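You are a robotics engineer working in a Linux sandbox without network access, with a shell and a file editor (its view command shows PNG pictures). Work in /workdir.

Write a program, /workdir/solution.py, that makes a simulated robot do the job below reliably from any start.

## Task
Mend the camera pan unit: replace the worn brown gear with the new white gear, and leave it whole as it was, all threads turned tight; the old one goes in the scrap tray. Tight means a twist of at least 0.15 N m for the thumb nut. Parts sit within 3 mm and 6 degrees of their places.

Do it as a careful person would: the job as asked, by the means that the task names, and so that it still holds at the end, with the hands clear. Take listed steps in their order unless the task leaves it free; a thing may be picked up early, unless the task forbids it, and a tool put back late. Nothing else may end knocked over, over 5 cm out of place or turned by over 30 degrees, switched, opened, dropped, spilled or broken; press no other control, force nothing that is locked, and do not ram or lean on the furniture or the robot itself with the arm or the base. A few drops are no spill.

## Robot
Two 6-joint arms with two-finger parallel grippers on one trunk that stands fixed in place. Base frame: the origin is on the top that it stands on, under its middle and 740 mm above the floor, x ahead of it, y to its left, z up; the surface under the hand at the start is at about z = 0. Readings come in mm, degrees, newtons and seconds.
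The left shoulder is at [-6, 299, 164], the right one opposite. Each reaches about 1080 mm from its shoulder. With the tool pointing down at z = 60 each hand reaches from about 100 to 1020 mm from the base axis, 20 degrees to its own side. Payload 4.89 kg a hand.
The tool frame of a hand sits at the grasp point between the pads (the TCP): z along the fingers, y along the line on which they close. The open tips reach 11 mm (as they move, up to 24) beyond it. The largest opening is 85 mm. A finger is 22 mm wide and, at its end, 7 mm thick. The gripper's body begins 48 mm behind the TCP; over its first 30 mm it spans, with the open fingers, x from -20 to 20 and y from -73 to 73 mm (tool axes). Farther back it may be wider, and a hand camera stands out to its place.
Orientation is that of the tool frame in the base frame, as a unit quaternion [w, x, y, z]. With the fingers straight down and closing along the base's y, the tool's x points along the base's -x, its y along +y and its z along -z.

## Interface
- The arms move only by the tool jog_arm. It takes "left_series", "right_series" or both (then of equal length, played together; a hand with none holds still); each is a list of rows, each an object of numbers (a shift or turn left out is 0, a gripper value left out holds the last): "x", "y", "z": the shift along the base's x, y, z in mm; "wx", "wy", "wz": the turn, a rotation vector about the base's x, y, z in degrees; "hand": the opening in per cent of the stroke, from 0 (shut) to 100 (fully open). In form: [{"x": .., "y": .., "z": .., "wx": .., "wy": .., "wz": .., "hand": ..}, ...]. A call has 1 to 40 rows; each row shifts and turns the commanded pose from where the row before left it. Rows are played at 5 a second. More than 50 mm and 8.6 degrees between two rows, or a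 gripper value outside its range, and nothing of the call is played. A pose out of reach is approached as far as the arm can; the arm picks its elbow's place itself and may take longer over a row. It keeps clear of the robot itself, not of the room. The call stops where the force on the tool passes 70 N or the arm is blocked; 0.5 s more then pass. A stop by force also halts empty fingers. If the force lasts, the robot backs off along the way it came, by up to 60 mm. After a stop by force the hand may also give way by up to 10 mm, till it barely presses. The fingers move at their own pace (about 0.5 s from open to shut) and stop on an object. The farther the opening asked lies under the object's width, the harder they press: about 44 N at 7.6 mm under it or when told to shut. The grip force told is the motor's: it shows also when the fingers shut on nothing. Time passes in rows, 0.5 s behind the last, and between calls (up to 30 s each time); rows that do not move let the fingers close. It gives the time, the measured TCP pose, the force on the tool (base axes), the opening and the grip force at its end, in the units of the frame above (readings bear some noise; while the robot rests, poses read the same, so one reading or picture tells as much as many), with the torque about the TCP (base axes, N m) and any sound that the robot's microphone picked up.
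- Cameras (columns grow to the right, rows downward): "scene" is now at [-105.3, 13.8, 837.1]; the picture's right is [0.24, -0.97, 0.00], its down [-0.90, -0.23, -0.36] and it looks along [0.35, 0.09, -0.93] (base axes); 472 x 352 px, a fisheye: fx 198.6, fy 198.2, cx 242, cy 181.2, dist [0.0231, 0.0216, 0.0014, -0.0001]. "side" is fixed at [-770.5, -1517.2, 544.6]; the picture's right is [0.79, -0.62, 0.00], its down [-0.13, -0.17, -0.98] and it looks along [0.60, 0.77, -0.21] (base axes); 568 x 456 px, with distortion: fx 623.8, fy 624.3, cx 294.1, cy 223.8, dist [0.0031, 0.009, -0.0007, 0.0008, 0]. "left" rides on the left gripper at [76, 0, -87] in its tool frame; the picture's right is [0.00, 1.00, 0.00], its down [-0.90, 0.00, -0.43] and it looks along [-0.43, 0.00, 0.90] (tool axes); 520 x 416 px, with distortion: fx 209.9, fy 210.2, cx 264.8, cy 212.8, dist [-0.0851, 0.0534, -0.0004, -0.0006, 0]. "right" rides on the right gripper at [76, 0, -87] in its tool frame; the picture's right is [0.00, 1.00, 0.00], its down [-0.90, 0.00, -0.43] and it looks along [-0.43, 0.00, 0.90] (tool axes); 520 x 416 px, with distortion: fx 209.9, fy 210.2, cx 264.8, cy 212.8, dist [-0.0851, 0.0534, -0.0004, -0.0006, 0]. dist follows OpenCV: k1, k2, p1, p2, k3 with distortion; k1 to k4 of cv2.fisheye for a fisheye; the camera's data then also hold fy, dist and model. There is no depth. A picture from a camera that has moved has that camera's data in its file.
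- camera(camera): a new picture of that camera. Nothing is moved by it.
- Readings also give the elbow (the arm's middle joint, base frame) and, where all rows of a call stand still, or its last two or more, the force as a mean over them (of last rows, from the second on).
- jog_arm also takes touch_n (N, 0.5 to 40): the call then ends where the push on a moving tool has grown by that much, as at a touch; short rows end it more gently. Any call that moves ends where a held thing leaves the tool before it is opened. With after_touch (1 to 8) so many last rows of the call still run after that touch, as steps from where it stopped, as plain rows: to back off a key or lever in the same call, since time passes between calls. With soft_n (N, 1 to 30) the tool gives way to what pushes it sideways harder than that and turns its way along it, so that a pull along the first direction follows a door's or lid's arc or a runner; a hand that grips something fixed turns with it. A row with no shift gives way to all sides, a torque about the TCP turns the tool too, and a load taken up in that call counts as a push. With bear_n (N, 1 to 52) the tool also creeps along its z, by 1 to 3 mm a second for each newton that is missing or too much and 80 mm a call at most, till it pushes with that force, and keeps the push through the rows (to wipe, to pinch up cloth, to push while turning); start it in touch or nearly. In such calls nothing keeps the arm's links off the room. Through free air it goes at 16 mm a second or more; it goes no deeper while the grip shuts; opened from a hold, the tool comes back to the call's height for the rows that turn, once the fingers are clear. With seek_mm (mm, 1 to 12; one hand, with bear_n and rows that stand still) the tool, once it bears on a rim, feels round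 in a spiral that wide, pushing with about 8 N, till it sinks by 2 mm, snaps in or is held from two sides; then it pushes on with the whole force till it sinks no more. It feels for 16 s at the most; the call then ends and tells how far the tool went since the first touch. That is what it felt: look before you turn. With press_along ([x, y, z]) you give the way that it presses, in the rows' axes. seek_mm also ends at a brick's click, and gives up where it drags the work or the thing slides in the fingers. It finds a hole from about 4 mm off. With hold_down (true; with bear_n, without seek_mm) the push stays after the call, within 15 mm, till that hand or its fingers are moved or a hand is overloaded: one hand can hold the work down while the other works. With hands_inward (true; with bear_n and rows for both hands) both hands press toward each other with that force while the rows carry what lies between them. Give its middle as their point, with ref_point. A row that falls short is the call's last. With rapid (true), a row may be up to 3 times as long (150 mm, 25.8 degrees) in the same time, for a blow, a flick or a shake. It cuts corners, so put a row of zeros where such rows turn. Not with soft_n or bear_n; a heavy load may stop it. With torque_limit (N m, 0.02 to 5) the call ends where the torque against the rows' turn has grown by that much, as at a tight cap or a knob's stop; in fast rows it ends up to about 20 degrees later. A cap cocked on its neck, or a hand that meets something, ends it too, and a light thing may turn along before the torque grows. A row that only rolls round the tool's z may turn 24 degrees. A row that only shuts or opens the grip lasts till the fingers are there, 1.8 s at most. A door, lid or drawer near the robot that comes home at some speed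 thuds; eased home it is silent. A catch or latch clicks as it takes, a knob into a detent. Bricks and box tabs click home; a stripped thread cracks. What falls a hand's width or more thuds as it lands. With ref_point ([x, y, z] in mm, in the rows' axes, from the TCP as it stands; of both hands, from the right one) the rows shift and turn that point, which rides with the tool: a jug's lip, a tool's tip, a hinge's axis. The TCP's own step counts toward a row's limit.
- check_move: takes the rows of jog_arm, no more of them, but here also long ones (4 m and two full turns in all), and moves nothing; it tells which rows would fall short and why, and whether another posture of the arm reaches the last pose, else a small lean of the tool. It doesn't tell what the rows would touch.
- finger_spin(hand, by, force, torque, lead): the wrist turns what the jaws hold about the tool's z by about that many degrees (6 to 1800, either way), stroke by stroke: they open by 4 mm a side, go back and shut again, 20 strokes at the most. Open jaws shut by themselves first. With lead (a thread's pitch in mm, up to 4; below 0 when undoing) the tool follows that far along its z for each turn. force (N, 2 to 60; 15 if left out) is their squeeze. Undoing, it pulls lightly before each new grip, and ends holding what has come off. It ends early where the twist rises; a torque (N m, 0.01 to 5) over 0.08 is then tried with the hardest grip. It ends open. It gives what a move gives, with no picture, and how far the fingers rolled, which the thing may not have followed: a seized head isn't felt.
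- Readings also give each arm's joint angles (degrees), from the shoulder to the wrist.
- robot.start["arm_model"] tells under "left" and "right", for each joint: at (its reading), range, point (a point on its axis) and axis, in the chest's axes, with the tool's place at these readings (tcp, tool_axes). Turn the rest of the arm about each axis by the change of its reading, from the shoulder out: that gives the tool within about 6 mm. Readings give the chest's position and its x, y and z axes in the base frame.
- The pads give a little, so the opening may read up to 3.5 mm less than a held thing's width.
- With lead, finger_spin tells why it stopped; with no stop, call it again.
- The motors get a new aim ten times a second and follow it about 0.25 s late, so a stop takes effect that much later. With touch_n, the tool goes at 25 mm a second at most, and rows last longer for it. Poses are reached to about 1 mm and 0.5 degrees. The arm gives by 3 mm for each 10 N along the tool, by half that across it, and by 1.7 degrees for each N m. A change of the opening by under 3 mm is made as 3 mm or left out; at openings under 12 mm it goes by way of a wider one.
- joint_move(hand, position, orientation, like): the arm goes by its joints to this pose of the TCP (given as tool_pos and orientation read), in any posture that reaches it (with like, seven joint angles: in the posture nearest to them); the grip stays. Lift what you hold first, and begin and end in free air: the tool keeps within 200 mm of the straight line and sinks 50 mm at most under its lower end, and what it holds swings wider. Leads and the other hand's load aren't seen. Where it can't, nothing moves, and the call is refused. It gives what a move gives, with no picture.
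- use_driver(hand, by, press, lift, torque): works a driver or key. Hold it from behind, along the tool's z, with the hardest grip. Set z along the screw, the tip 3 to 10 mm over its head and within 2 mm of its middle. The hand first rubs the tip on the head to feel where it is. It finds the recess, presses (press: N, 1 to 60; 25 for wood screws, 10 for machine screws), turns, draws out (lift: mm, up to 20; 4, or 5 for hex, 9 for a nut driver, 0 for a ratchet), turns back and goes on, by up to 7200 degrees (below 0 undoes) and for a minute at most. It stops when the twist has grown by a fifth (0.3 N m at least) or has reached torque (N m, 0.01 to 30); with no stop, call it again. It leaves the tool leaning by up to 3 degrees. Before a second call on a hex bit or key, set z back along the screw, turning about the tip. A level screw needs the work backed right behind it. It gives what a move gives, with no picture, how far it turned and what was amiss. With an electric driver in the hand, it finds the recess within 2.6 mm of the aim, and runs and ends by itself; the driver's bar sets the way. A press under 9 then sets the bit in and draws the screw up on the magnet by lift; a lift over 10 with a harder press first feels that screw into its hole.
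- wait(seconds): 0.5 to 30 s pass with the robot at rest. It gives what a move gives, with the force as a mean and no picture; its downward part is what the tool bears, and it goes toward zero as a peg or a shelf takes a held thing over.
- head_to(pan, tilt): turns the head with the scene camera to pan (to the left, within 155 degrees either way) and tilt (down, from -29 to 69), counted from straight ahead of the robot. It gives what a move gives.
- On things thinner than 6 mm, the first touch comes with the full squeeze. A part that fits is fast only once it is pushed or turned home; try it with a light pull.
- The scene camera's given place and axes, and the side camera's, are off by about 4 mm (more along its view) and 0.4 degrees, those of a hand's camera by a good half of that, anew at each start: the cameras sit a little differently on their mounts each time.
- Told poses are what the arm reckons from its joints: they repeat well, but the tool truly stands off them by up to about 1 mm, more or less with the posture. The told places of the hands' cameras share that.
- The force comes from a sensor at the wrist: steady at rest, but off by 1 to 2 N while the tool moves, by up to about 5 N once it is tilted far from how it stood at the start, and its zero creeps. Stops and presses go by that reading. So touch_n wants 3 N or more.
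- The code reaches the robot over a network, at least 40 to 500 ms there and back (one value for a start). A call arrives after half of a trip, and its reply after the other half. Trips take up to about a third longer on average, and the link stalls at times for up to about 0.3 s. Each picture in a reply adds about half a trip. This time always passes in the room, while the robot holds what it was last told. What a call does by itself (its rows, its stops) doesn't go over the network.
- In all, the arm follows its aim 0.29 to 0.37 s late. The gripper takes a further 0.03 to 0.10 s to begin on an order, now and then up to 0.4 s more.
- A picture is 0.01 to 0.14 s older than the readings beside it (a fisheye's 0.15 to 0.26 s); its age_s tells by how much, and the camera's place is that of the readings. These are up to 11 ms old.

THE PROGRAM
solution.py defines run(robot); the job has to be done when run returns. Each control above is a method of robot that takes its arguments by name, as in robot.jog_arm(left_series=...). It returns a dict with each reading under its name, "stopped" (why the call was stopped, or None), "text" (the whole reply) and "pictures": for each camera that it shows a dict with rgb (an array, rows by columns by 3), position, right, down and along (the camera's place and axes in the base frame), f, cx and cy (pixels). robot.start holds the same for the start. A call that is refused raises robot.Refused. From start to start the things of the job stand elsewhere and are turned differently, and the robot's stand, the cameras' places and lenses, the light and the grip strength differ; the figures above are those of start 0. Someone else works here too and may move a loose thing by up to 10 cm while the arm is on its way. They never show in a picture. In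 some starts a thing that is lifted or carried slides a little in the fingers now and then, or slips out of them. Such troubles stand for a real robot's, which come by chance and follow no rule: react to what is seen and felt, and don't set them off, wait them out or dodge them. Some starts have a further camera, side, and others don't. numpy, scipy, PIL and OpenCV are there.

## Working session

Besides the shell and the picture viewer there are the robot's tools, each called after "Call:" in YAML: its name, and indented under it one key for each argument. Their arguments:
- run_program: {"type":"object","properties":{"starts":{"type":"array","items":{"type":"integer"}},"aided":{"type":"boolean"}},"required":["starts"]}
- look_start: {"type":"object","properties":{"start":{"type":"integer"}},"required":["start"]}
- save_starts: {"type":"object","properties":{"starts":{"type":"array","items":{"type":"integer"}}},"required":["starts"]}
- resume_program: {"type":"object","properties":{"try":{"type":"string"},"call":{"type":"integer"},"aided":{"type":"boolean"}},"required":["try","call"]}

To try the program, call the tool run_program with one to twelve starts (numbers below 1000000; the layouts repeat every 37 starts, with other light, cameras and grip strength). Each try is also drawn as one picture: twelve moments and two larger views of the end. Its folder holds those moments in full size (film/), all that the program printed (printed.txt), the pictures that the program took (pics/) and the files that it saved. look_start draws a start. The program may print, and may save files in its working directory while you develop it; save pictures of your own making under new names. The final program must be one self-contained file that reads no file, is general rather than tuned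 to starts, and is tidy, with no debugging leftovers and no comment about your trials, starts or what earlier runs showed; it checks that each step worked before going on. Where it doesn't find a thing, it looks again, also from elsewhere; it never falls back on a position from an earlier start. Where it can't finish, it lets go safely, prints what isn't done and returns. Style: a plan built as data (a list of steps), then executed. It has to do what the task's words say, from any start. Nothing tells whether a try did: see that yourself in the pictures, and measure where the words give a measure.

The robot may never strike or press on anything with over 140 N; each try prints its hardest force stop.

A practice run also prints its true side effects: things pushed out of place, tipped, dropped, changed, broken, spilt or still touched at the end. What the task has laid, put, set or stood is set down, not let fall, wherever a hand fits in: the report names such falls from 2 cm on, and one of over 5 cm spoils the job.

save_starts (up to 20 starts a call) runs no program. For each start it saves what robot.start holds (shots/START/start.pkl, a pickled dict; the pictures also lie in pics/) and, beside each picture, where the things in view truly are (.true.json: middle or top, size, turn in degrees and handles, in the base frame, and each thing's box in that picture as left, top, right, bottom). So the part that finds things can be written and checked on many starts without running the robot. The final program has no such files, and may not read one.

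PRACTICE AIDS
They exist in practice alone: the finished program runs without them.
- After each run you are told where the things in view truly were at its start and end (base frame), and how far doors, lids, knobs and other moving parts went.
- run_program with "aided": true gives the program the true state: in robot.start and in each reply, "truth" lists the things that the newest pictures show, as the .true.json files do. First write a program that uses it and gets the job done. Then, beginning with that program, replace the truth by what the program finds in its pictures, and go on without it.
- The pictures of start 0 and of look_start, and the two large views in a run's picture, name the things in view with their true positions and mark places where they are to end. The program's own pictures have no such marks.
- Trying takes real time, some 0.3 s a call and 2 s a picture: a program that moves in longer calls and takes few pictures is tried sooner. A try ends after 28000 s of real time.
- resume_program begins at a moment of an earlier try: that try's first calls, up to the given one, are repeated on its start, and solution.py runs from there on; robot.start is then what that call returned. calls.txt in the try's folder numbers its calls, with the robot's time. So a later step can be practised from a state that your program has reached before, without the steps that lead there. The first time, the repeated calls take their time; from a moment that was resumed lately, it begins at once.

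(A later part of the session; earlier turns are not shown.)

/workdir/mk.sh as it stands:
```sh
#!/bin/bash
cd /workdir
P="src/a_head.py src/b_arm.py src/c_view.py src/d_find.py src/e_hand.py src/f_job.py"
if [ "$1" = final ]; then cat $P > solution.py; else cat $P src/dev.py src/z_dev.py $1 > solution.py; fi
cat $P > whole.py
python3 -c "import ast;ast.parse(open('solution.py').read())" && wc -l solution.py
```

```bash
cd /workdir && cat src/e_hand.py
```

```text
# ----------------------------------------------------------------------------------------- hands

TRAVEL = 185.0      # height of the TCP at which hand and load pass over the unit
FINGERS = 24.5      # how far the fingertips reach beyond the TCP
GREATEST_LEAN = 68.0


@dataclass(frozen=True)
class Hold:
    """How a part sits in the fingers."""
    part: Part
    turn: float             # yaw of the hand against the part
    depth: float            # how far the part's foot is below the TCP
    width: float            # what the fingers read when they hold it
    opening: float          # the opening with which they come and go
    tilt: float = 0.0       # of a tumbled part
    spin: float = 0.0
    shift: float = 0.0      # how far the TCP is off the part's middle, along the pads
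    proper: bool = True     # or else good only for getting the part out of a tight spot

    @classmethod
    def upright(cls, part, turn, depth):
        return cls(part, turn, depth, part.width, part.opening)

    @classmethod
    def ways(cls, part, pose, depth):
        """All the ways to hold a part that lies about loose."""
        if pose.tilt:
            size, tilt = part.footprint.width, pose.tilt
            if part.period:
                turns = range(0, 360, 90 if tilt == 180 else 180)
            else:
                turns = range(0, 360, 10) if tilt == 180 else (180, 168, 192, 0, 12, -12)
            across = cls(part, 0.0, depth, size, size + 16, tilt, pose.spin)
            holds = [replace(across, turn=turn, proper=tilt == 180 or turn > 90) for turn in turns]
            if tilt < 180 and part.height < size and part is not PLATE:
                holds += [replace(across, turn=turn, width=part.height, proper=False) for turn in (90, -90)]
        else:
            holds = [cls.upright(part, turn, depth) for turn in (part.turns if part.period else range(0, 360, 10))]
            if part is STUDY_CAMERA:
                holds += [replace(cls.upright(part, turn, depth), proper=False) for turn in (0, 180)]
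        shifts = (-75.0, -35.0, 35.0, 75.0) if part is PLATE else (-7.0, 7.0)
        return holds + [replace(hold, shift=shift, proper=False) for hold in holds for shift in shifts]

    @property
    def lean(self):
        """The lean of the hand that brings the part back towards its foot."""
        return min(self.tilt, GREATEST_LEAN) * self.proper

    @property
    def play(self):
        """How far the part may have slid down without leaving the fingers."""
        return self.part.height + FINGERS - self.depth


class Hand(Arm):
    """An arm with its camera and with what it holds, which keeps clear of the things on the bench."""

    def __init__(self, robot, side, bench):
        super().__init__(robot, side)
        self.bench = bench
        self.mount, self.calibrated, self.sighted = np.zeros(7), False, True
        self.hold = None
        self.turns_on_unit, self.snags = {}, []
        self.view = None

    # Keeping clear

    def discs(self, points, yaws, opening, hold=None, lean=0.0):
        """Hand, load and (the last two) wrist at these poses, as upright discs: x, y, radius, height of the bottom."""
        balls = [(0, 0, 72, 24), (0, 0, 122, 44), (0, 0, 185, 55), (-78, 0, 90, 30)]
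        for side in (-1, 1):
            balls += [(x, side * (opening / 2 + 3.5), 6 - FINGERS, 6) for x in (-6, 6)]
            balls += [(0, side * (opening / 2 + 16), 28, 16), (0, side * (opening / 4 + 36), 52, 16)]
            balls += [(0, side * 52, 72, 20)]
        if hold:
            balls += [(*turned([u, v], -hold.turn) - [hold.shift, 0], r - hold.depth, r)
                      for u, v, r in hold.part.footprint.discs]
        balls = np.array(balls + [(0, 0, 245, 50)], float)
        leaning = balls[:, :3] @ stance(0.0, lean).T
        centres = points[..., None, :] + at_height(turned(leaning[:, :2], np.asarray(yaws)[..., None]), leaning[:, 2])
        wrist = centres[..., -1, :]
        across = at_height(along(self.heading(wrist) + 90), 0.0)
        joint = wrist + 100 * unit(np.cross(wrist - points, across))
        centres = np.concatenate([centres, np.stack([joint, joint + self.sign * 127 * across], -2)], -2)
        radii = np.r_[balls[:, 3], 50, 55] + 0 * centres[..., 2]
        return np.stack([centres[..., 0], centres[..., 1], radii, centres[..., 2] - radii], -1)

    def choose(self, points, yaws, costs, room, roomy=20.0, lean=0.0):
        """The index of the cheapest of these poses that has room and is within reach."""
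        usable = (room > 0) & self.spans(points) & (np.abs(self.twist(points, yaws)) < self.TWIST_LIMIT)
        if lean:
            usable &= self.spans(points[:, :2] + 245 * np.sin(np.radians(lean)) * along(yaws), 60.0)
        order = np.argsort(costs + 10 * np.maximum(roomy - room, 0), kind="stable")
        for i in order[usable[order]][:16]:
            if self.reaches(points[i], yaws[i], lean, TRAVEL):
                return i
        raise OutOfReach(f"the {self.side} hand has no room or reach")

    def swing(self, points, yaws):
        """How far the wrist has to turn to get to these poses."""
        return np.abs(self.twist(points, yaws) - self.twist(self.aim, self.yaw))

    def rise(self):
        if self.pos[2] < TRAVEL - 20 and not self.lift_to(TRAVEL, step=30):
            self.check_load()
            raise Trouble("the hand was stopped as it rose")
        if self.lean > 5:
            self.move(self.aim, self.yaw)

    def travel(self, point, yaw, opening=None, lean=0.0):
        """Go up, across and down to a pose, by a detour if need be. A load is kept over bare ground if it can be."""
        self.rise()
        start, end = self.aim, at_height(point, max(point[2], TRAVEL))
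        twists = self.twist(start, self.yaw), self.twist(end, yaw)
        housing = self.bench.poses[UNIT]
        spots = [*itertools.product(range(140, 381, 60), range(-300, 301, 100), (TRAVEL, 330)),
                 *housing.place(list(itertools.product((-150, -80, 0, 80, 150), (-90, 0, 90), [TRAVEL])))]
        vias = np.vstack([[*(start + end) / 2, np.mean(twists)], places(spots, twists)])
        paths = np.concatenate([np.linspace([*start, twists[0]], vias, 12, axis=1),
                                np.linspace(vias, [*end, twists[1]], 12, axis=1)], 1)
        points = paths[..., :3]
        room = self.bench.room(self.discs(points, self.heading(points) + paths[..., 3], self.width, self.hold))
        exposed = np.maximum(1 - self.bench.gap(points) / 40, 0) * bool(self.hold)
        lengths = np.linalg.norm(np.gradient(points, axis=1), axis=-1)
        costs = (lengths * (1 + 3 * exposed) + 20 * np.maximum(12 - room, 0) + 1000 * ~self.spans(points)).sum(1)
        via = vias[costs.argmin()]
        stops = [(via[:3], self.heading(via[:3]) + via[3], opening)] if costs.argmin() else []
        stops += [(end, yaw, opening)] if point[2] < TRAVEL - 15 else []
        stops += [(end, yaw, opening, lean)] if lean else []
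        for stop in stops + [(point, yaw, opening, lean)]:
            if not self.move(*stop):
                self.check_load()
                raise OutOfReach(f"the {self.side} hand did not get where it was sent")
        self.check_load()

    @property
    def gate(self):
        """The pose through which the hand comes to its work and leaves it."""
        return np.array([300.0, 100.0 * self.sign, 480.0]), -50.0 * self.sign

    def retire(self):
        self.travel(*self.gate)
        self.rest()

    # Looking

    def picture(self):
        self.view = HandView(self.robot.camera(camera=self.side)["pictures"][self.side], self.pos, self.mount)
        return self.view

    def look(self, thing, pose, height, shun=None, aside=0.0):
        """Take a picture with a clear view of a thing: across it if it is long, and not from the side `shun`."""
        turns, offsets = (grid.ravel() for grid in np.meshgrid(np.arange(0.0, 360, 30), [76.0, 30.0, -20.0, 120.0]))
        yaws = pose.yaw + turns
        points = at_height(pose.xy + offsets[:, None] * along(yaws) + aside * along(yaws + 90), height)
        costs = 2 * np.abs(76 - offsets) + 300 * (offsets > 76) + 0.1 * self.swing(points, yaws)
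        if thing in (UNIT, PLATE):
            costs += 300 * (turns % 180 != 90)
        if isinstance(thing, Part):
            eyes = points + at_height(-76 * along(yaws), 87.0)
            sight = np.linspace(at_height(pose.xy, pose.z + thing.height), eyes, 24, axis=1)
            costs += 600 * (self.bench.room(np.insert(sight, 2, 4.0, axis=-1), [thing]) < 0)
        if shun is not None:
            costs += 500 * (np.abs(wrap(yaws - shun)) < 100)
        i = self.choose(points, yaws, costs, self.bench.room(self.discs(points, yaws, self.width)) - 2, 10.0)
        self.travel(points[i], yaws[i])
        return self.picture()

    def find(self, thing):
        """Measure where a thing is; search for it if it is not where it was."""
        for guess in self.sightings(thing):
            with contextlib.suppress(OutOfReach):
                pose = self.measure(thing, guess)
                if pose:
                    self.bench.poses[thing] = pose
                    self.bench.strays.discard(thing)
                    return pose
        raise OutOfReach(f"the {thing.name} is not to be found")

    def sightings(self, thing):
        """Where a thing may be: where it was, then wherever views from higher up and farther off suggest."""
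        bench, last, tried = self.bench, self.bench.poses[thing], []
        yield last
        bench.strays.add(thing)
        if thing in NUTS:
            yield replace(bench.poses[UNIT], z=HOUSING_TOP)
        spot_it = bench.glimpse if isinstance(thing, Part) else bench.recognise
        spots = sorted(itertools.product((110, 310), range(-500, 501, 200)), key=lambda xy: np.hypot(*(xy - last.xy)))
        for spot in [last.xy, last.xy, *spots[:8]]:
            stand = Pose(*spot, last.yaw)
            with contextlib.suppress(OutOfReach):
                view = self.look(thing, stand, 280.0, shun=self.yaw)
                for _ in range(3):
                    seen = spot_it(view, thing, stand, 280, tried)
                    if seen is None:
                        break
                    tried.append(seen)
                    yield seen

    def measure(self, thing, guess):
        """Take a close look at a thing; None if it is not there. A stray part may lie in any way."""
        bench = self.bench
        if thing in NUTS and guess.z > 30:
            return self.search_unit(thing)
        height = 135.0 if isinstance(thing, Part) and guess.z < 30 else TRAVEL - 10
        view = self.look(thing, guess, height)
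        stray = isinstance(thing, Part) and thing in bench.strays
        if stray:
            near = bench.glimpse(view, thing, guess, 40)
            if near is None:
                return None
            near = replace(near, z=near.z or self.floor_under(view, thing, near))
            views = [view] + [self.look(thing, near, height, self.yaw, aside=80.0) for _ in range(2)]
            guess = fit_body(views, thing, near, lambda xy: bench.vacant(xy, thing, near.z), bench.poses[thing])
            if guess is None or guess.tilt or near.z > 30:
                return guess
            view = self.look(thing, guess, height)
        seen = bench.recognise(view, thing, guess, 30 if stray else 20)
        if seen is None or thing.outline is None:
            return seen
        if isinstance(thing, Part) and guess.z < 10:
            seen = replace(seen, z=self.floor_under(view, thing, seen))
        measured, share = fit_outline(view, thing, seen)
        if stray and thing is PLATE and share < 0.7:
            return replace(guess, tilt=1.0)
        return measured if share > (0.45 if stray or thing is UNIT else 0.7) else None

    def search_unit(self, nut):
        """Where a loose nut stands on the plate or the housing, grey on grey: it is told by its bore."""
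        housing = self.bench.poses[UNIT]
        views = [self.look(UNIT, housing, TRAVEL - 10, self.yaw, aside) for aside in (50.0, 50.0, -50.0, -50.0)]
        chart = Chart(housing.xy, 115, 0.7)
        for area, z in (PLATE.footprint, PLATE.seat + PLATE.height), (UNIT.footprint, HOUSING_TOP):
            allowed = area.covers(housing.local(chart.points)) & (self.bench.gap(chart.points, 9.0, z + 1, [nut]) > 0)
            seen, score = chart.match(views, NUT_BORE, [0.0], z, allowed)
            if score > 0.7:
                return seen
        return None

    def floor_under(self, view, part, pose):
        """The height of what a part stands on; if that is a tray, the tray is placed afresh as well."""
        around = replace(part.footprint, band=14)
        for thing, colour in ((SPARES_TRAY, "blue"), (SCRAP_TRAY, "red")):
            if colour_share(view, colour, around, 0.0, pose) > 0.5:
                self.bench.poses[thing] = self.bench.recognise(view, thing, self.bench.poses[thing], 170) or pose
                return TRAY_FLOOR
        return 0.0

    def calibrate(self):
        """Work out how the camera sits on the hand from pictures of the housing taken from all sides."""
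        pose = self.bench.poses[UNIT]
        views = []
        for shun in (None, self.yaw, None):
            views.append(self.look(UNIT, pose, 290.0, shun))
            seen = self.bench.recognise(views[-1], UNIT, pose, 170)
            if seen:
                break
        else:
            raise Trouble("the pan unit is not to be found")
        self.bench.poses[UNIT] = pose = fit_outline(views[-1], UNIT, seen, 6.0)[0]
        views = views[-1:]
        stands = [(90, -40), (90, 40), (-90, -40), (-90, 40), (0, -26), (180, 26)]
        stands = [(pose.place([u, 0, TRAVEL - 10]) + at_height(76 * along(pose.yaw + turn), 0), pose.yaw + turn)
                  for turn, u in stands]
        for point, yaw in sorted(stands, key=lambda stand: self.twist(*stand)):
            room = self.bench.room(self.discs(point[None], [yaw], self.width))
            try:
                self.choose(point[None], np.array([yaw]), 0.0, room - 8)
            except OutOfReach:
                continue
            self.travel(point, yaw)
            views.append(self.picture())
        if len(views) < 3:
            raise OutOfReach(f"the {self.side} hand cannot look at the unit from enough sides")
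        self.mount, self.bench.poses[UNIT] = fit_mount(views, UNIT, pose)
        self.calibrated = True

    # Handling

    def check_load(self):
        """Notice a part that has left the fingers; it will be looked for below the hand."""
        hold = self.hold
        if hold and self.width < hold.width - 4:
            self.hold = None
            self.bench.lose(hold.part, Pose(*self.pos[:2], self.yaw - hold.turn))
            raise Trouble(f"the {hold.part.name} slipped out of the fingers")

    def plate_shift(self):
        """How far ahead of the TCP the middle of the held plate is, measured on its end under the camera."""
        view, centred = self.picture(), Pose(*self.pos[:2], self.yaw, self.pos[2] - self.hold.depth)
        end = replace(PLATE, outline=PLATE.outline[PLATE.outline[:, 3] < -0.5])
        beyond = misfit(view, *find_edges(view, end, centred, 9.0), centred)
        return -np.median(beyond) if len(beyond) > 3 else 0.0

    def feel_down(self, z, step=2.0):
        """Go down to a height, or until the hand or its load touches something; tells whether it did."""
        return not self.lift_to(z, step=step, touch_n=3.5)

    def feel_top(self, part):
        """Touch a part on the unit with shut fingers; tells whether it is all the way down."""
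        top = part.seat + part.height + FINGERS
        self.lift_to(top + part.pin - part.seat + 6)
        self.set_opening(0.0)
        home = self.feel_down(top - 4, step=1.5) and abs(self.pos[2] - top) < 2.0
        self.rise()
        return home

    def choose_hold(self, part, pose, on_pin):
        """How to take a part, turned if possible as the hand will have to be later: the hold and its TCP."""
        depth = part.grip if on_pin or 10 < pose.z < 30 else max(part.grip, FINGERS - 2.5)
        middle = pose.place([0, 0, depth])
        if pose.tilt:
            depth = FINGERS + 1
            middle = at_height(pose.place(part.middle), pose.place(part.body)[..., 2].min() + depth)
        holds = Hold.ways(part, pose, depth)
        if on_pin:
            holds = [Hold.upright(part, turn, depth) for turn in part.turns]
        turns, shifts, proper = np.array([(hold.turn, hold.shift, hold.proper) for hold in holds], float).T
        yaws = pose.yaw + turns
        points = middle + at_height(shifts[:, None] * along(yaws), 0.0)
        costs = 0.1 * self.swing(points, yaws) + 200 * (1 - proper) + 5 * np.abs(shifts)
        if pose.tilt or part.fit != "thread":
            costs += 0.3 * np.abs(wrap(2 * turns))
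        if not pose.tilt and part.fit != "thread":
            costs += 0.3 * np.abs(wrap(turns - self.turns_on_unit.get(part, turns)))
        for point, yaw in self.snags * (not on_pin):
            costs += 300 * (np.linalg.norm(points - point, axis=1) < 5) * (np.abs(wrap(2 * (yaws - yaw))) < 50)
        ignore = [part, UNIT, *self.bench.seated] if on_pin else [part]
        room = self.bench.room(self.discs(points, yaws, holds[0].opening), ignore)
        i = self.choose(points, yaws, costs + 30 * np.maximum(3 - room, 0), room + 4)
        return holds[i], points[i]

    def straddle(self, part, pose, on_pin):
        """Feel down with the open fingers on both sides of a part; gives the hold that they are ready for."""
        hold, point = self.choose_hold(part, pose, on_pin)
        yaw = pose.yaw + hold.turn
        self.travel(at_height(point, TRAVEL), yaw, hold.opening)
        self.move(point, yaw, step=4.5, within=1.2, touch_n=5.0)
        if self.pos[2] > point[2] + (5.0 if pose.tilt or pose.z > 30 and not on_pin else 2.0):
            self.snags.append((point, yaw))
            raise Trouble(f"the fingers met something on their way down to the {part.name}")
        if on_pin:
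            self.turns_on_unit[part] = hold.turn
        return hold

    def shove(self, part, pose):
        """Push a part that leaves the fingers no room towards open ground, with the shut fingertips."""
        body, middle = pose.place(part.body).reshape(-1, 3), pose.place(part.middle)[:2]
        yaws = pose.yaw + np.arange(0.0, 360, 180 if part is PLATE else 20)
        ways, yaws = np.tile(along(yaws), (2, 1)), np.r_[yaws - 90, yaws + 90]
        behind = ((middle - body[:, :2]) @ ways.T).max(0)[:, None] + 12
        starts = at_height(middle - behind * ways, body[:, 2].min() + FINGERS + 1)
        ends = starts + at_height((part.footprint.reach + 15) * ways, 0.0)
        fronts = ends[:, :2] + (2 * behind - 12) * ways
        room = self.bench.room(self.discs(np.linspace(starts, ends, 8), yaws, 0.0), [part]).min(0)
        openness = np.minimum(self.bench.gap(fronts, ignore=[part]), self.bench.chart.value(self.bench.bare, fronts))
        i = self.choose(starts, yaws, -5 * openness, np.where(self.spans(ends), room + 2, -1.0), 6.0)
        self.travel(at_height(starts[i], TRAVEL), yaws[i], 0.0)
        if self.move(starts[i], yaws[i], step=4.5, touch_n=5.0):
            self.move(ends[i], yaws[i], step=4.0, touch_n=6.0)
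            self.bench.poses[part] = replace(pose, **dict(zip("xy", pose.xy + (self.pos - starts[i])[:2])))
        self.rise()

    def grip(self, hold):
        self.set_opening(0.0)
        if abs(self.width - hold.width) > 2.5:
            raise Trouble(f"the fingers did not close on the {hold.part.name}")
        self.hold = hold

    def let_go(self):
        self.set_opening(self.hold.opening)
        self.hold = None
```

```bash
cd /workdir && cat src/f_job.py
```

```text
# --------------------------------------------------------------------------------------- the job

TIGHTENING_TORQUE = 0.25
THREAD_PITCH = 1.0
TRESTLE_SPAN = 0.7      # how far apart the nuts stand under the waiting plate, as a share of how far the studs do


class Job:
    """The steps of the plan. Each goes on from the state that it finds, so it can be tried again."""

    def __init__(self, robot):
        self.robot, self.bench = robot, Bench()
        self.hands = [Hand(robot, side, self.bench) for side in ("left", "right")]
        self.hand = None
        self.balks = collections.Counter()
        self.parked = set()
        self.trestle = None
        self.views = []

    # Steps

    def survey(self):
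        """Fold the arms away and find the things on the bench; each new attempt adds other views."""
        pan, twist = [(0, 0), (25, 50), (-25, -50)][len(self.views) // 3 % 3]
        for hand in sorted(self.hands, key=lambda hand: hand.radius(hand.pos)):
            if hand.pos[2] < 500:
                hand.move(at_height(hand.pos, 520.0), hand.yaw, hand.STROKE)
            hand.rest(twist)
        self.robot.head_to(pan=pan, tilt=69)
        self.views += [View(self.robot.camera(camera=name)["pictures"][name]) for name in ("scene", "left", "right")]
        if not any(view.usable for view in self.views[-2:]):
            raise Trouble("both hand cameras are dark")
        self.bench.survey([view for view in self.views if view.usable])
        for hand, view in zip(self.hands, self.views[-2:]):
            hand.sighted = view.usable
            hand.elbow_room = hand.sign * self.bench.middle + MAT_LENGTH / 2 + 15

    def find_room_for(self, plate):
        """Choose where the plate is to wait. It will lie across the nuts, so that the fingers get well round it."""
        self.engage(plate, [])
        options, costs = self.mat_places(plate)
        way = np.linspace(options[:, :2], self.bench.poses[UNIT].xy, 6)
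        costs += 2 * np.maximum(80 - self.bench.gap(way, ignore=[UNIT, *self.bench.seated]).min(0), 0)
        for nut in NUTS:
            feet = options + np.pad(TRESTLE_SPAN * nut.u * along(options[:, 3]), ((0, 0), (0, 2)))
            room = np.max([self.room_at(Hold.upright(nut, turn, nut.grip), feet)[2] for turn in range(0, 360, 90)], 0)
            costs += 1000 * ((room < 5) | ~self.hand.spans(feet, 15.0))
        self.trestle = self.best_place(Hold.upright(plate, 0.0, FINGERS), options, costs, on_mat=True)

    def take_off(self, part):
        """Take a part off the unit and set it down nearby."""
        if part not in self.parked:
            self.engage(part, [self.bench.seat(other) for other in self.bench.seated])
            self.take(part)
            self.park()

    def scrap(self, part):
        """Take a part off the unit and stand it in the scrap tray."""
        self.engage(part, [self.bench.poses[SCRAP_TRAY]])
        tray = self.find(SCRAP_TRAY)
        self.take(part)
        spots = tray.place(at_height(list(itertools.product(range(-40, 41, 20), range(-30, 31, 15))), TRAY_FLOOR))
        options = places(spots, range(0, 360, 30))
        self.set_down(self.best_place(self.hand.hold, options, np.linalg.norm(options[:, :2] - tray.xy, axis=1)))
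        pose = self.find(part)
        if pose.tilt or pose.z < 1 or Box(100, 80).distance(self.bench.poses[SCRAP_TRAY].local(pose.xy)) > 0:
            raise Trouble(f"the {part.name} is not in the scrap tray")

    def put_on(self, part):
        """Fetch a part, fit it on its pin and see that it is there."""
        self.engage(part, [self.bench.seat(part)])
        if part not in self.bench.seated:
            self.find(UNIT)
            self.take(part)
            self.fit(part)
        self.find(UNIT)
        colours, z, area, _ = part.pattern[0]
        if colour_share(self.looker.view, colours, area, z, self.bench.seat(part)) < 0.4:
            self.bench.lose(part, replace(self.bench.seat(part), z=0.0))
            raise Trouble(f"the {part.name} is not to be seen on its pin")

    def tighten(self, nut):
        """Run a nut down its stud until it is tight, and feel that it has come all the way down."""
        self.put_on(nut)
        hand, loose = self.hand, replace(self.bench.seat(nut), z=nut.rest + 1)
        hold = hand.straddle(nut, loose, on_pin=True)
        try:
            hand.grip(hold)
        except Trouble:
            self.bench.lose(nut, replace(loose, z=0.0))
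            raise
        hand.let_go()
        for _ in range(6):
            hand.spin(by=1800, lead=THREAD_PITCH, torque=TIGHTENING_TORQUE, force=15)
            if hand.stopped:
                break
        if "torque asked for" not in (hand.stopped or ""):
            raise Trouble(f"the {nut.name} did not come tight")
        if not hand.feel_top(nut):
            raise Trouble(f"the {nut.name} is not all the way down")

    def withdraw(self):
        """Take the working hand away. A load that it could find no place for is lowered where it is."""
        hand = self.hand
        if hand:
            if hand.hold:
                hand.feel_down(0.0, step=4.0)
                hand.let_go()
            hand.retire()
            self.hand = None

    # What the steps are made of

    def use(self, hand):
        if hand is not self.hand:
            self.withdraw()
            self.hand = hand
            hand.move(*hand.gate)
        return hand

    def engage(self, part, goals):
        """Put the hand to work that is best placed to take a part and to get to the goals."""
        def merit(hand):
            trays = sum(hand.spans(self.bench.poses[thing].xy) for thing in (SPARES_TRAY, SCRAP_TRAY))
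            return (hand.spans(self.bench.place_of(part).xy), -self.balks[hand, part],
                    all(hand.spans(goal.xy) for goal in goals), hand.sighted, part in hand.turns_on_unit,
                    hand is self.hand, trays, hand.radius(self.bench.poses[UNIT].xy))

        return self.use(max(self.hands, key=merit))

    @property
    def looker(self):
        return max(self.hands, key=lambda hand: (hand.sighted, hand is self.hand))

    def find(self, thing):
        """Measure a thing with the working hand's camera, or with the other hand's if that one is dark."""
        worker, looker = self.hand, self.use(self.looker)
        if not looker.calibrated:
            looker.calibrate()
        pose = looker.find(thing)
        self.use(worker)
        return pose

    def take(self, part):
        """Take a part off its pin or up from the bench. One that lies badly is first stood on open mat."""
        bench = self.bench
        if part in bench.seated | bench.fallen_on_pin:
            self.find(UNIT)
            bench.fallen_on_pin.discard(part)
            return self.pick(part, replace(bench.seat(part), z=part.seat if part in bench.seated else part.rest), True)
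        for _ in range(5):
            pose = self.find(part)
            try:
                self.pick(part, pose, False)
            except OutOfReach:
                if self.balks[self.hand, part]:
                    self.hand.shove(part, pose)
                raise
            hold = self.hand.hold
            if hold.proper and not hold.tilt and pose.z < 30:
                return
            options, costs = self.mat_places(part)
            costs -= 10 * np.minimum(bench.gap(options, 110.0, 70.0), 0)
            self.set_down(self.best_place(hold, options, costs, on_mat=True))
            self.parked.discard(part)
        raise Trouble(f"the {part.name} will not stand on its foot")

    def pick(self, part, pose, on_pin):
        hand, bench = self.hand, self.bench
        bench.strays.add(part)
        hold = hand.straddle(part, pose, on_pin)
        if on_pin and part.fit == "thread":
            for _ in range(6):
                hand.spin(by=-1800, lead=-THREAD_PITCH, torque=0.6, force=20)
                if hand.stopped:
                    break
            if "come off" not in (hand.stopped or ""):
                raise Trouble(f"the {part.name} did not come off its stud")
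        hand.grip(hold)
        for group in (bench.seated, bench.strays, self.parked):
            group.discard(part)
        bench.poses.pop(part, None)
        if pose.z > 30:
            hand.lift_to(part.pin + hold.depth + 3, step=4.0)
        hand.check_load()
        hand.rise()

    def mat_places(self, part):
        """Places on bare mat, and what speaks against each.

        Best is a hand's width from the unit and within reach of both arms; the more so if this hand has
        failed to get the part to its goal, so that the other can take over.
        """
        spots = at_height(Chart((260, 0), 440, 20).points.reshape(-1, 2), 0.0)
        spots = spots[(np.abs(spots[:, 0] - 250) < 180) & (self.bench.chart.value(self.bench.bare, spots) > 25)]
        options = places(spots[self.hand.spans(spots, 15.0)], range(0, 360, 30))
        offsets = self.bench.poses[UNIT].local(options)
        costs = np.linalg.norm(offsets, axis=1) + 3 * np.maximum(90 - UNIT.footprint.distance(offsets), 0)
        for hand in self.hands:
            costs += np.clip(320 - hand.radius(options), 0, 100)
            costs += (100 + 400 * self.balks[self.hand, part]) * ~hand.spans(options, 10.0)
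        return options, costs

    def room_at(self, hold, options, on_mat=False, ignore=()):
        """Poses of the hand that set a part down at these places (x, y, z, yaw), and the room that they have."""
        hand, bench = self.hand, self.bench
        yaws = options[:, 3] + hold.turn
        points = options[:, :3] + at_height(hold.shift * along(yaws), hold.depth)
        discs = hand.discs(points, yaws, hold.opening, hold, hold.lean)
        room = np.minimum(bench.room(discs, ignore), discs[:, -1, 3] - 70) - 5
        if on_mat:
            clear = np.where(discs[..., 2] < 40, 20.0, 90.0)
            gaps = np.maximum(bench.chart.value(bench.bare, discs) - discs[..., 2], discs[..., 3] - clear)
            room = np.minimum(room, gaps.min(-1))
        return points, yaws, room

    def best_place(self, hold, options, costs=0.0, **surroundings):
        points, yaws, room = self.room_at(hold, options, **surroundings)
        costs = costs + 0.2 * self.hand.swing(points, yaws)
        x, y, z, yaw = options[self.hand.choose(points, yaws, costs, room, 25.0, hold.lean)]
        return Pose(x, y, yaw, z)

    def park(self):
        """Set the held part down: nuts and plate as their trestle, anything else on a free spot of the mat."""
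        hold, trestle = self.hand.hold, self.trestle
        feet = {nut: trestle.place([TRESTLE_SPAN * nut.u, 0, 0]) for nut in NUTS} if trestle else {}
        standing = [nut for nut in feet if nut in self.parked
                    and np.linalg.norm(self.bench.poses[nut].xy - feet[nut][:2]) < 6]
        place = None
        with contextlib.suppress(OutOfReach):
            if hold.part in feet and not hold.tilt:
                place = self.best_place(hold, places([feet[hold.part]], range(0, 360, 30)))
            elif hold.part is PLATE and len(standing) == 2:
                top = trestle.place([0, 0, MOTOR_NUT.height])
                place = self.best_place(hold, places([top], [trestle.yaw, trestle.yaw + 180]), ignore=NUTS)
        self.set_down(place or self.best_place(hold, *self.mat_places(hold.part), on_mat=True))

    def set_down(self, place):
        """Lower the held part until it, or the fingertips, touch the ground, and let go."""
        hand, bench, hold = self.hand, self.bench, self.hand.hold
        height, yaw = max(place.z + hold.depth, FINGERS - 2), place.yaw + hold.turn
        hand.travel(at_height(place.xy + hold.shift * along(yaw), height + hold.play + 8), yaw, lean=hold.lean)
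        touched = hand.feel_down(height - 14)
        hand.check_load()
        if not touched or hand.pos[2] > height + hold.play:
            bench.bare[np.linalg.norm(bench.chart.points - place.xy, axis=-1) < 50] = 0.0
            if hold.part in (PLATE, *NUTS):
                self.trestle = None
            raise Trouble(f"the {hold.part.name} did not meet the ground where it should")
        bench.poses[hold.part] = Pose(*(hand.pos[:2] - hold.shift * along(yaw)), hand.yaw - hold.turn, place.z,
                                      hold.tilt - hold.lean, hold.spin)
        (bench.strays if hold.tilt else self.parked).add(hold.part)
        hand.let_go()
        hand.rise()

    def fit(self, part):
        """Slide the held part down its pin; snap it home if it is a push fit."""
        hand, bench, hold = self.hand, self.bench, self.hand.hold
        seat = bench.seat(part)
        turns = np.array([hold.turn] if part.period else part.turns, float)
        points, yaws = np.tile(seat.place([0, 0, hold.depth]), (len(turns), 1)), seat.yaw + turns
        costs = 0.1 * hand.swing(points, yaws) + (part.fit != "thread") * np.abs(wrap(turns - hold.turn))
        i = hand.choose(points, yaws, costs, bench.room(hand.discs(points, yaws, part.opening), [UNIT, *bench.seated]))
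        on_tip, resting, seated = (height + hold.depth for height in (part.pin, part.rest, part.seat))
        hand.travel(at_height(seat.xy, on_tip + hold.play + 6), yaws[i])
        shift = hand.plate_shift() if part is PLATE and hand.sighted else 0.0
        hand.move(at_height(seat.xy - shift * along(yaws[i]), on_tip + hold.play + 2), yaws[i], within=0.8)
        for force in (4, 4, 5, 6, 7, 8):
            touched = hand.feel_down(seated - 6, step=1.0 if part is PLATE else 1.5)
            hand.check_load()
            if hand.pos[2] < resting + 2:
                break
            if part is PLATE or hand.pos[2] < on_tip - 4:
                hand.press(force, rows=10, soft_n=1)
            else:
                hand.press(5, seek_mm=4)
        hand.check_load()
        home = touched and hand.pos[2] < resting + 2
        if home and part.fit == "snap":
            hand.press(20, rows=12)
            if "snap" not in hand.text and hand.pos[2] > seated + 2:
                hand.press(22, seek_mm=3)
            hand.check_load()
            home = "snap" in hand.text or hand.pos[2] < seated + 2
        if touched and (home or hand.pos[2] < on_tip - 4):
            hand.let_go()
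            if part is PLATE:
                home = hand.feel_top(part)
            if home:
                bench.seated.add(part)
            else:
                bench.lose(part, replace(seat, z=0.0))
        if not home:
            raise Trouble(f"the {part.name} does not go down its pin")
        hand.rise()

    def recover(self):
        """After a mishap: get the hand free and up, with any load set down."""
        hand = self.hand
        if hand is None:
            return
        if hand.hold:
            hand.lift_to(max(hand.pos[2], TRAVEL), step=5.0)
            hand.check_load()
            self.bench.strays.add(hand.hold.part)
            self.park()
        else:
            if hand.width < 50:
                hand.set_opening(hand.width + 14)
            hand.rise()


PLAN = [
    (Job.survey,),
    (Job.take_off, STUDY_CAMERA),
    (Job.find_room_for, PLATE),
    (Job.take_off, OUTPUT_NUT),
    (Job.take_off, MOTOR_NUT),
    (Job.take_off, PLATE),
    (Job.take_off, SPACER),
    (Job.take_off, BRASS_GEAR),
    (Job.take_off, BLUE_GEAR),
    (Job.scrap, WORN_GEAR),
    (Job.put_on, NEW_GEAR),
    (Job.put_on, BLUE_GEAR),
    (Job.put_on, BRASS_GEAR),
    (Job.put_on, SPACER),
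    (Job.put_on, PLATE),
    (Job.put_on, MOTOR_NUT),
    (Job.tighten, MOTOR_NUT),
    (Job.put_on, OUTPUT_NUT),
    (Job.tighten, OUTPUT_NUT),
    (Job.put_on, STUDY_CAMERA),
    (Job.withdraw,),
]
ATTEMPTS = 10


def describe(step):
    action, *things = step
    return " ".join([action.__name__.replace("_", " "), *(f"the {thing.name}" for thing in things)])


def attempt(job, action, *things):
    """Run an action; tells whether it worked, and prints why if it did not."""
    try:
        action(job, *things)
        return True
    except (Trouble, job.robot.Refused) as trouble:
        print(f"{describe((action, *things))}: {trouble}")
        if isinstance(trouble, OutOfReach):
            job.balks.update((job.hand, thing) for thing in things)
        return False


def carry_out(job, step):
    """Try a step until it works, getting clear of each mishap in between; tells whether it did."""
    for _ in range(ATTEMPTS):
        if attempt(job, *step):
            return True
        if not any(attempt(job, Job.recover) for _ in range(ATTEMPTS)):
            break
    return False


def run(robot):
    job = Job(robot)
    for number, step in enumerate(PLAN):
        if not carry_out(job, step):
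            attempt(job, Job.withdraw)
            print("Not done:", "; ".join(map(describe, PLAN[number:-1])))
            return
    print("The worn gear is in the scrap tray, and the unit is whole again with the new gear in it.")
```

```bash
cd /workdir && ./mk.sh final && awk 'length>120' solution.py | wc -l && grep -n -i -E "truth|debug|dev\b|imwrite|open\(|pickle|start [0-9]|trial" solution.py; python3 -m pyflakes solution.py 2>&1 | head; cat lg.sh; cat t50.py | head -30
```

```text
1562 solution.py
0
python3.13: No module named pyflakes
#!/bin/bash
# compact log view: lg.sh dir from-pattern nlines
grep -v "^  #[0-9]* picture" $1/log.txt | awk -v p="$2" 'index($0,p){f=1} f' | sed -e 's/stopped in row \([0-9]*\) ([a-z]* hand): /S\1 /; s/ M\[[^]]*\]//; s/jog_ //; s/hardest press of base[^|]*| stops so far: [0-9]*//; s/the commanded pose.*//' | cut -c1-${4:-190} | head -${3:-100}
# montage: for each run, the close-up just before the plate goes on (4th+ from the end) and the last close-up, cropped
import sys,glob,cv2,numpy as np
dirs=sys.argv[2:]
tiles=[]
for d in dirs:
    fs=sorted(glob.glob(d+'/pics/*.png'))
    i=cv2.imread(fs[-1]); 
    i=i[40:230,120:400].astype(np.float32)
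    i=np.clip(255*(i/np.percentile(i,99))**0.6,0,255).astype(np.uint8)
    i=cv2.resize(i,None,fx=1.5,fy=1.5,interpolation=cv2.INTER_CUBIC)
    cv2.putText(i,d.split('_')[-1],(4,14),0,0.5,(0,255,255),1)
    tiles.append(i)
while len(tiles)%3: tiles.append(0*tiles[0])
cv2.imwrite(sys.argv[1],np.vstack([np.hstack(tiles[k:k+3]) for k in range(0,len(tiles),3)]))
```

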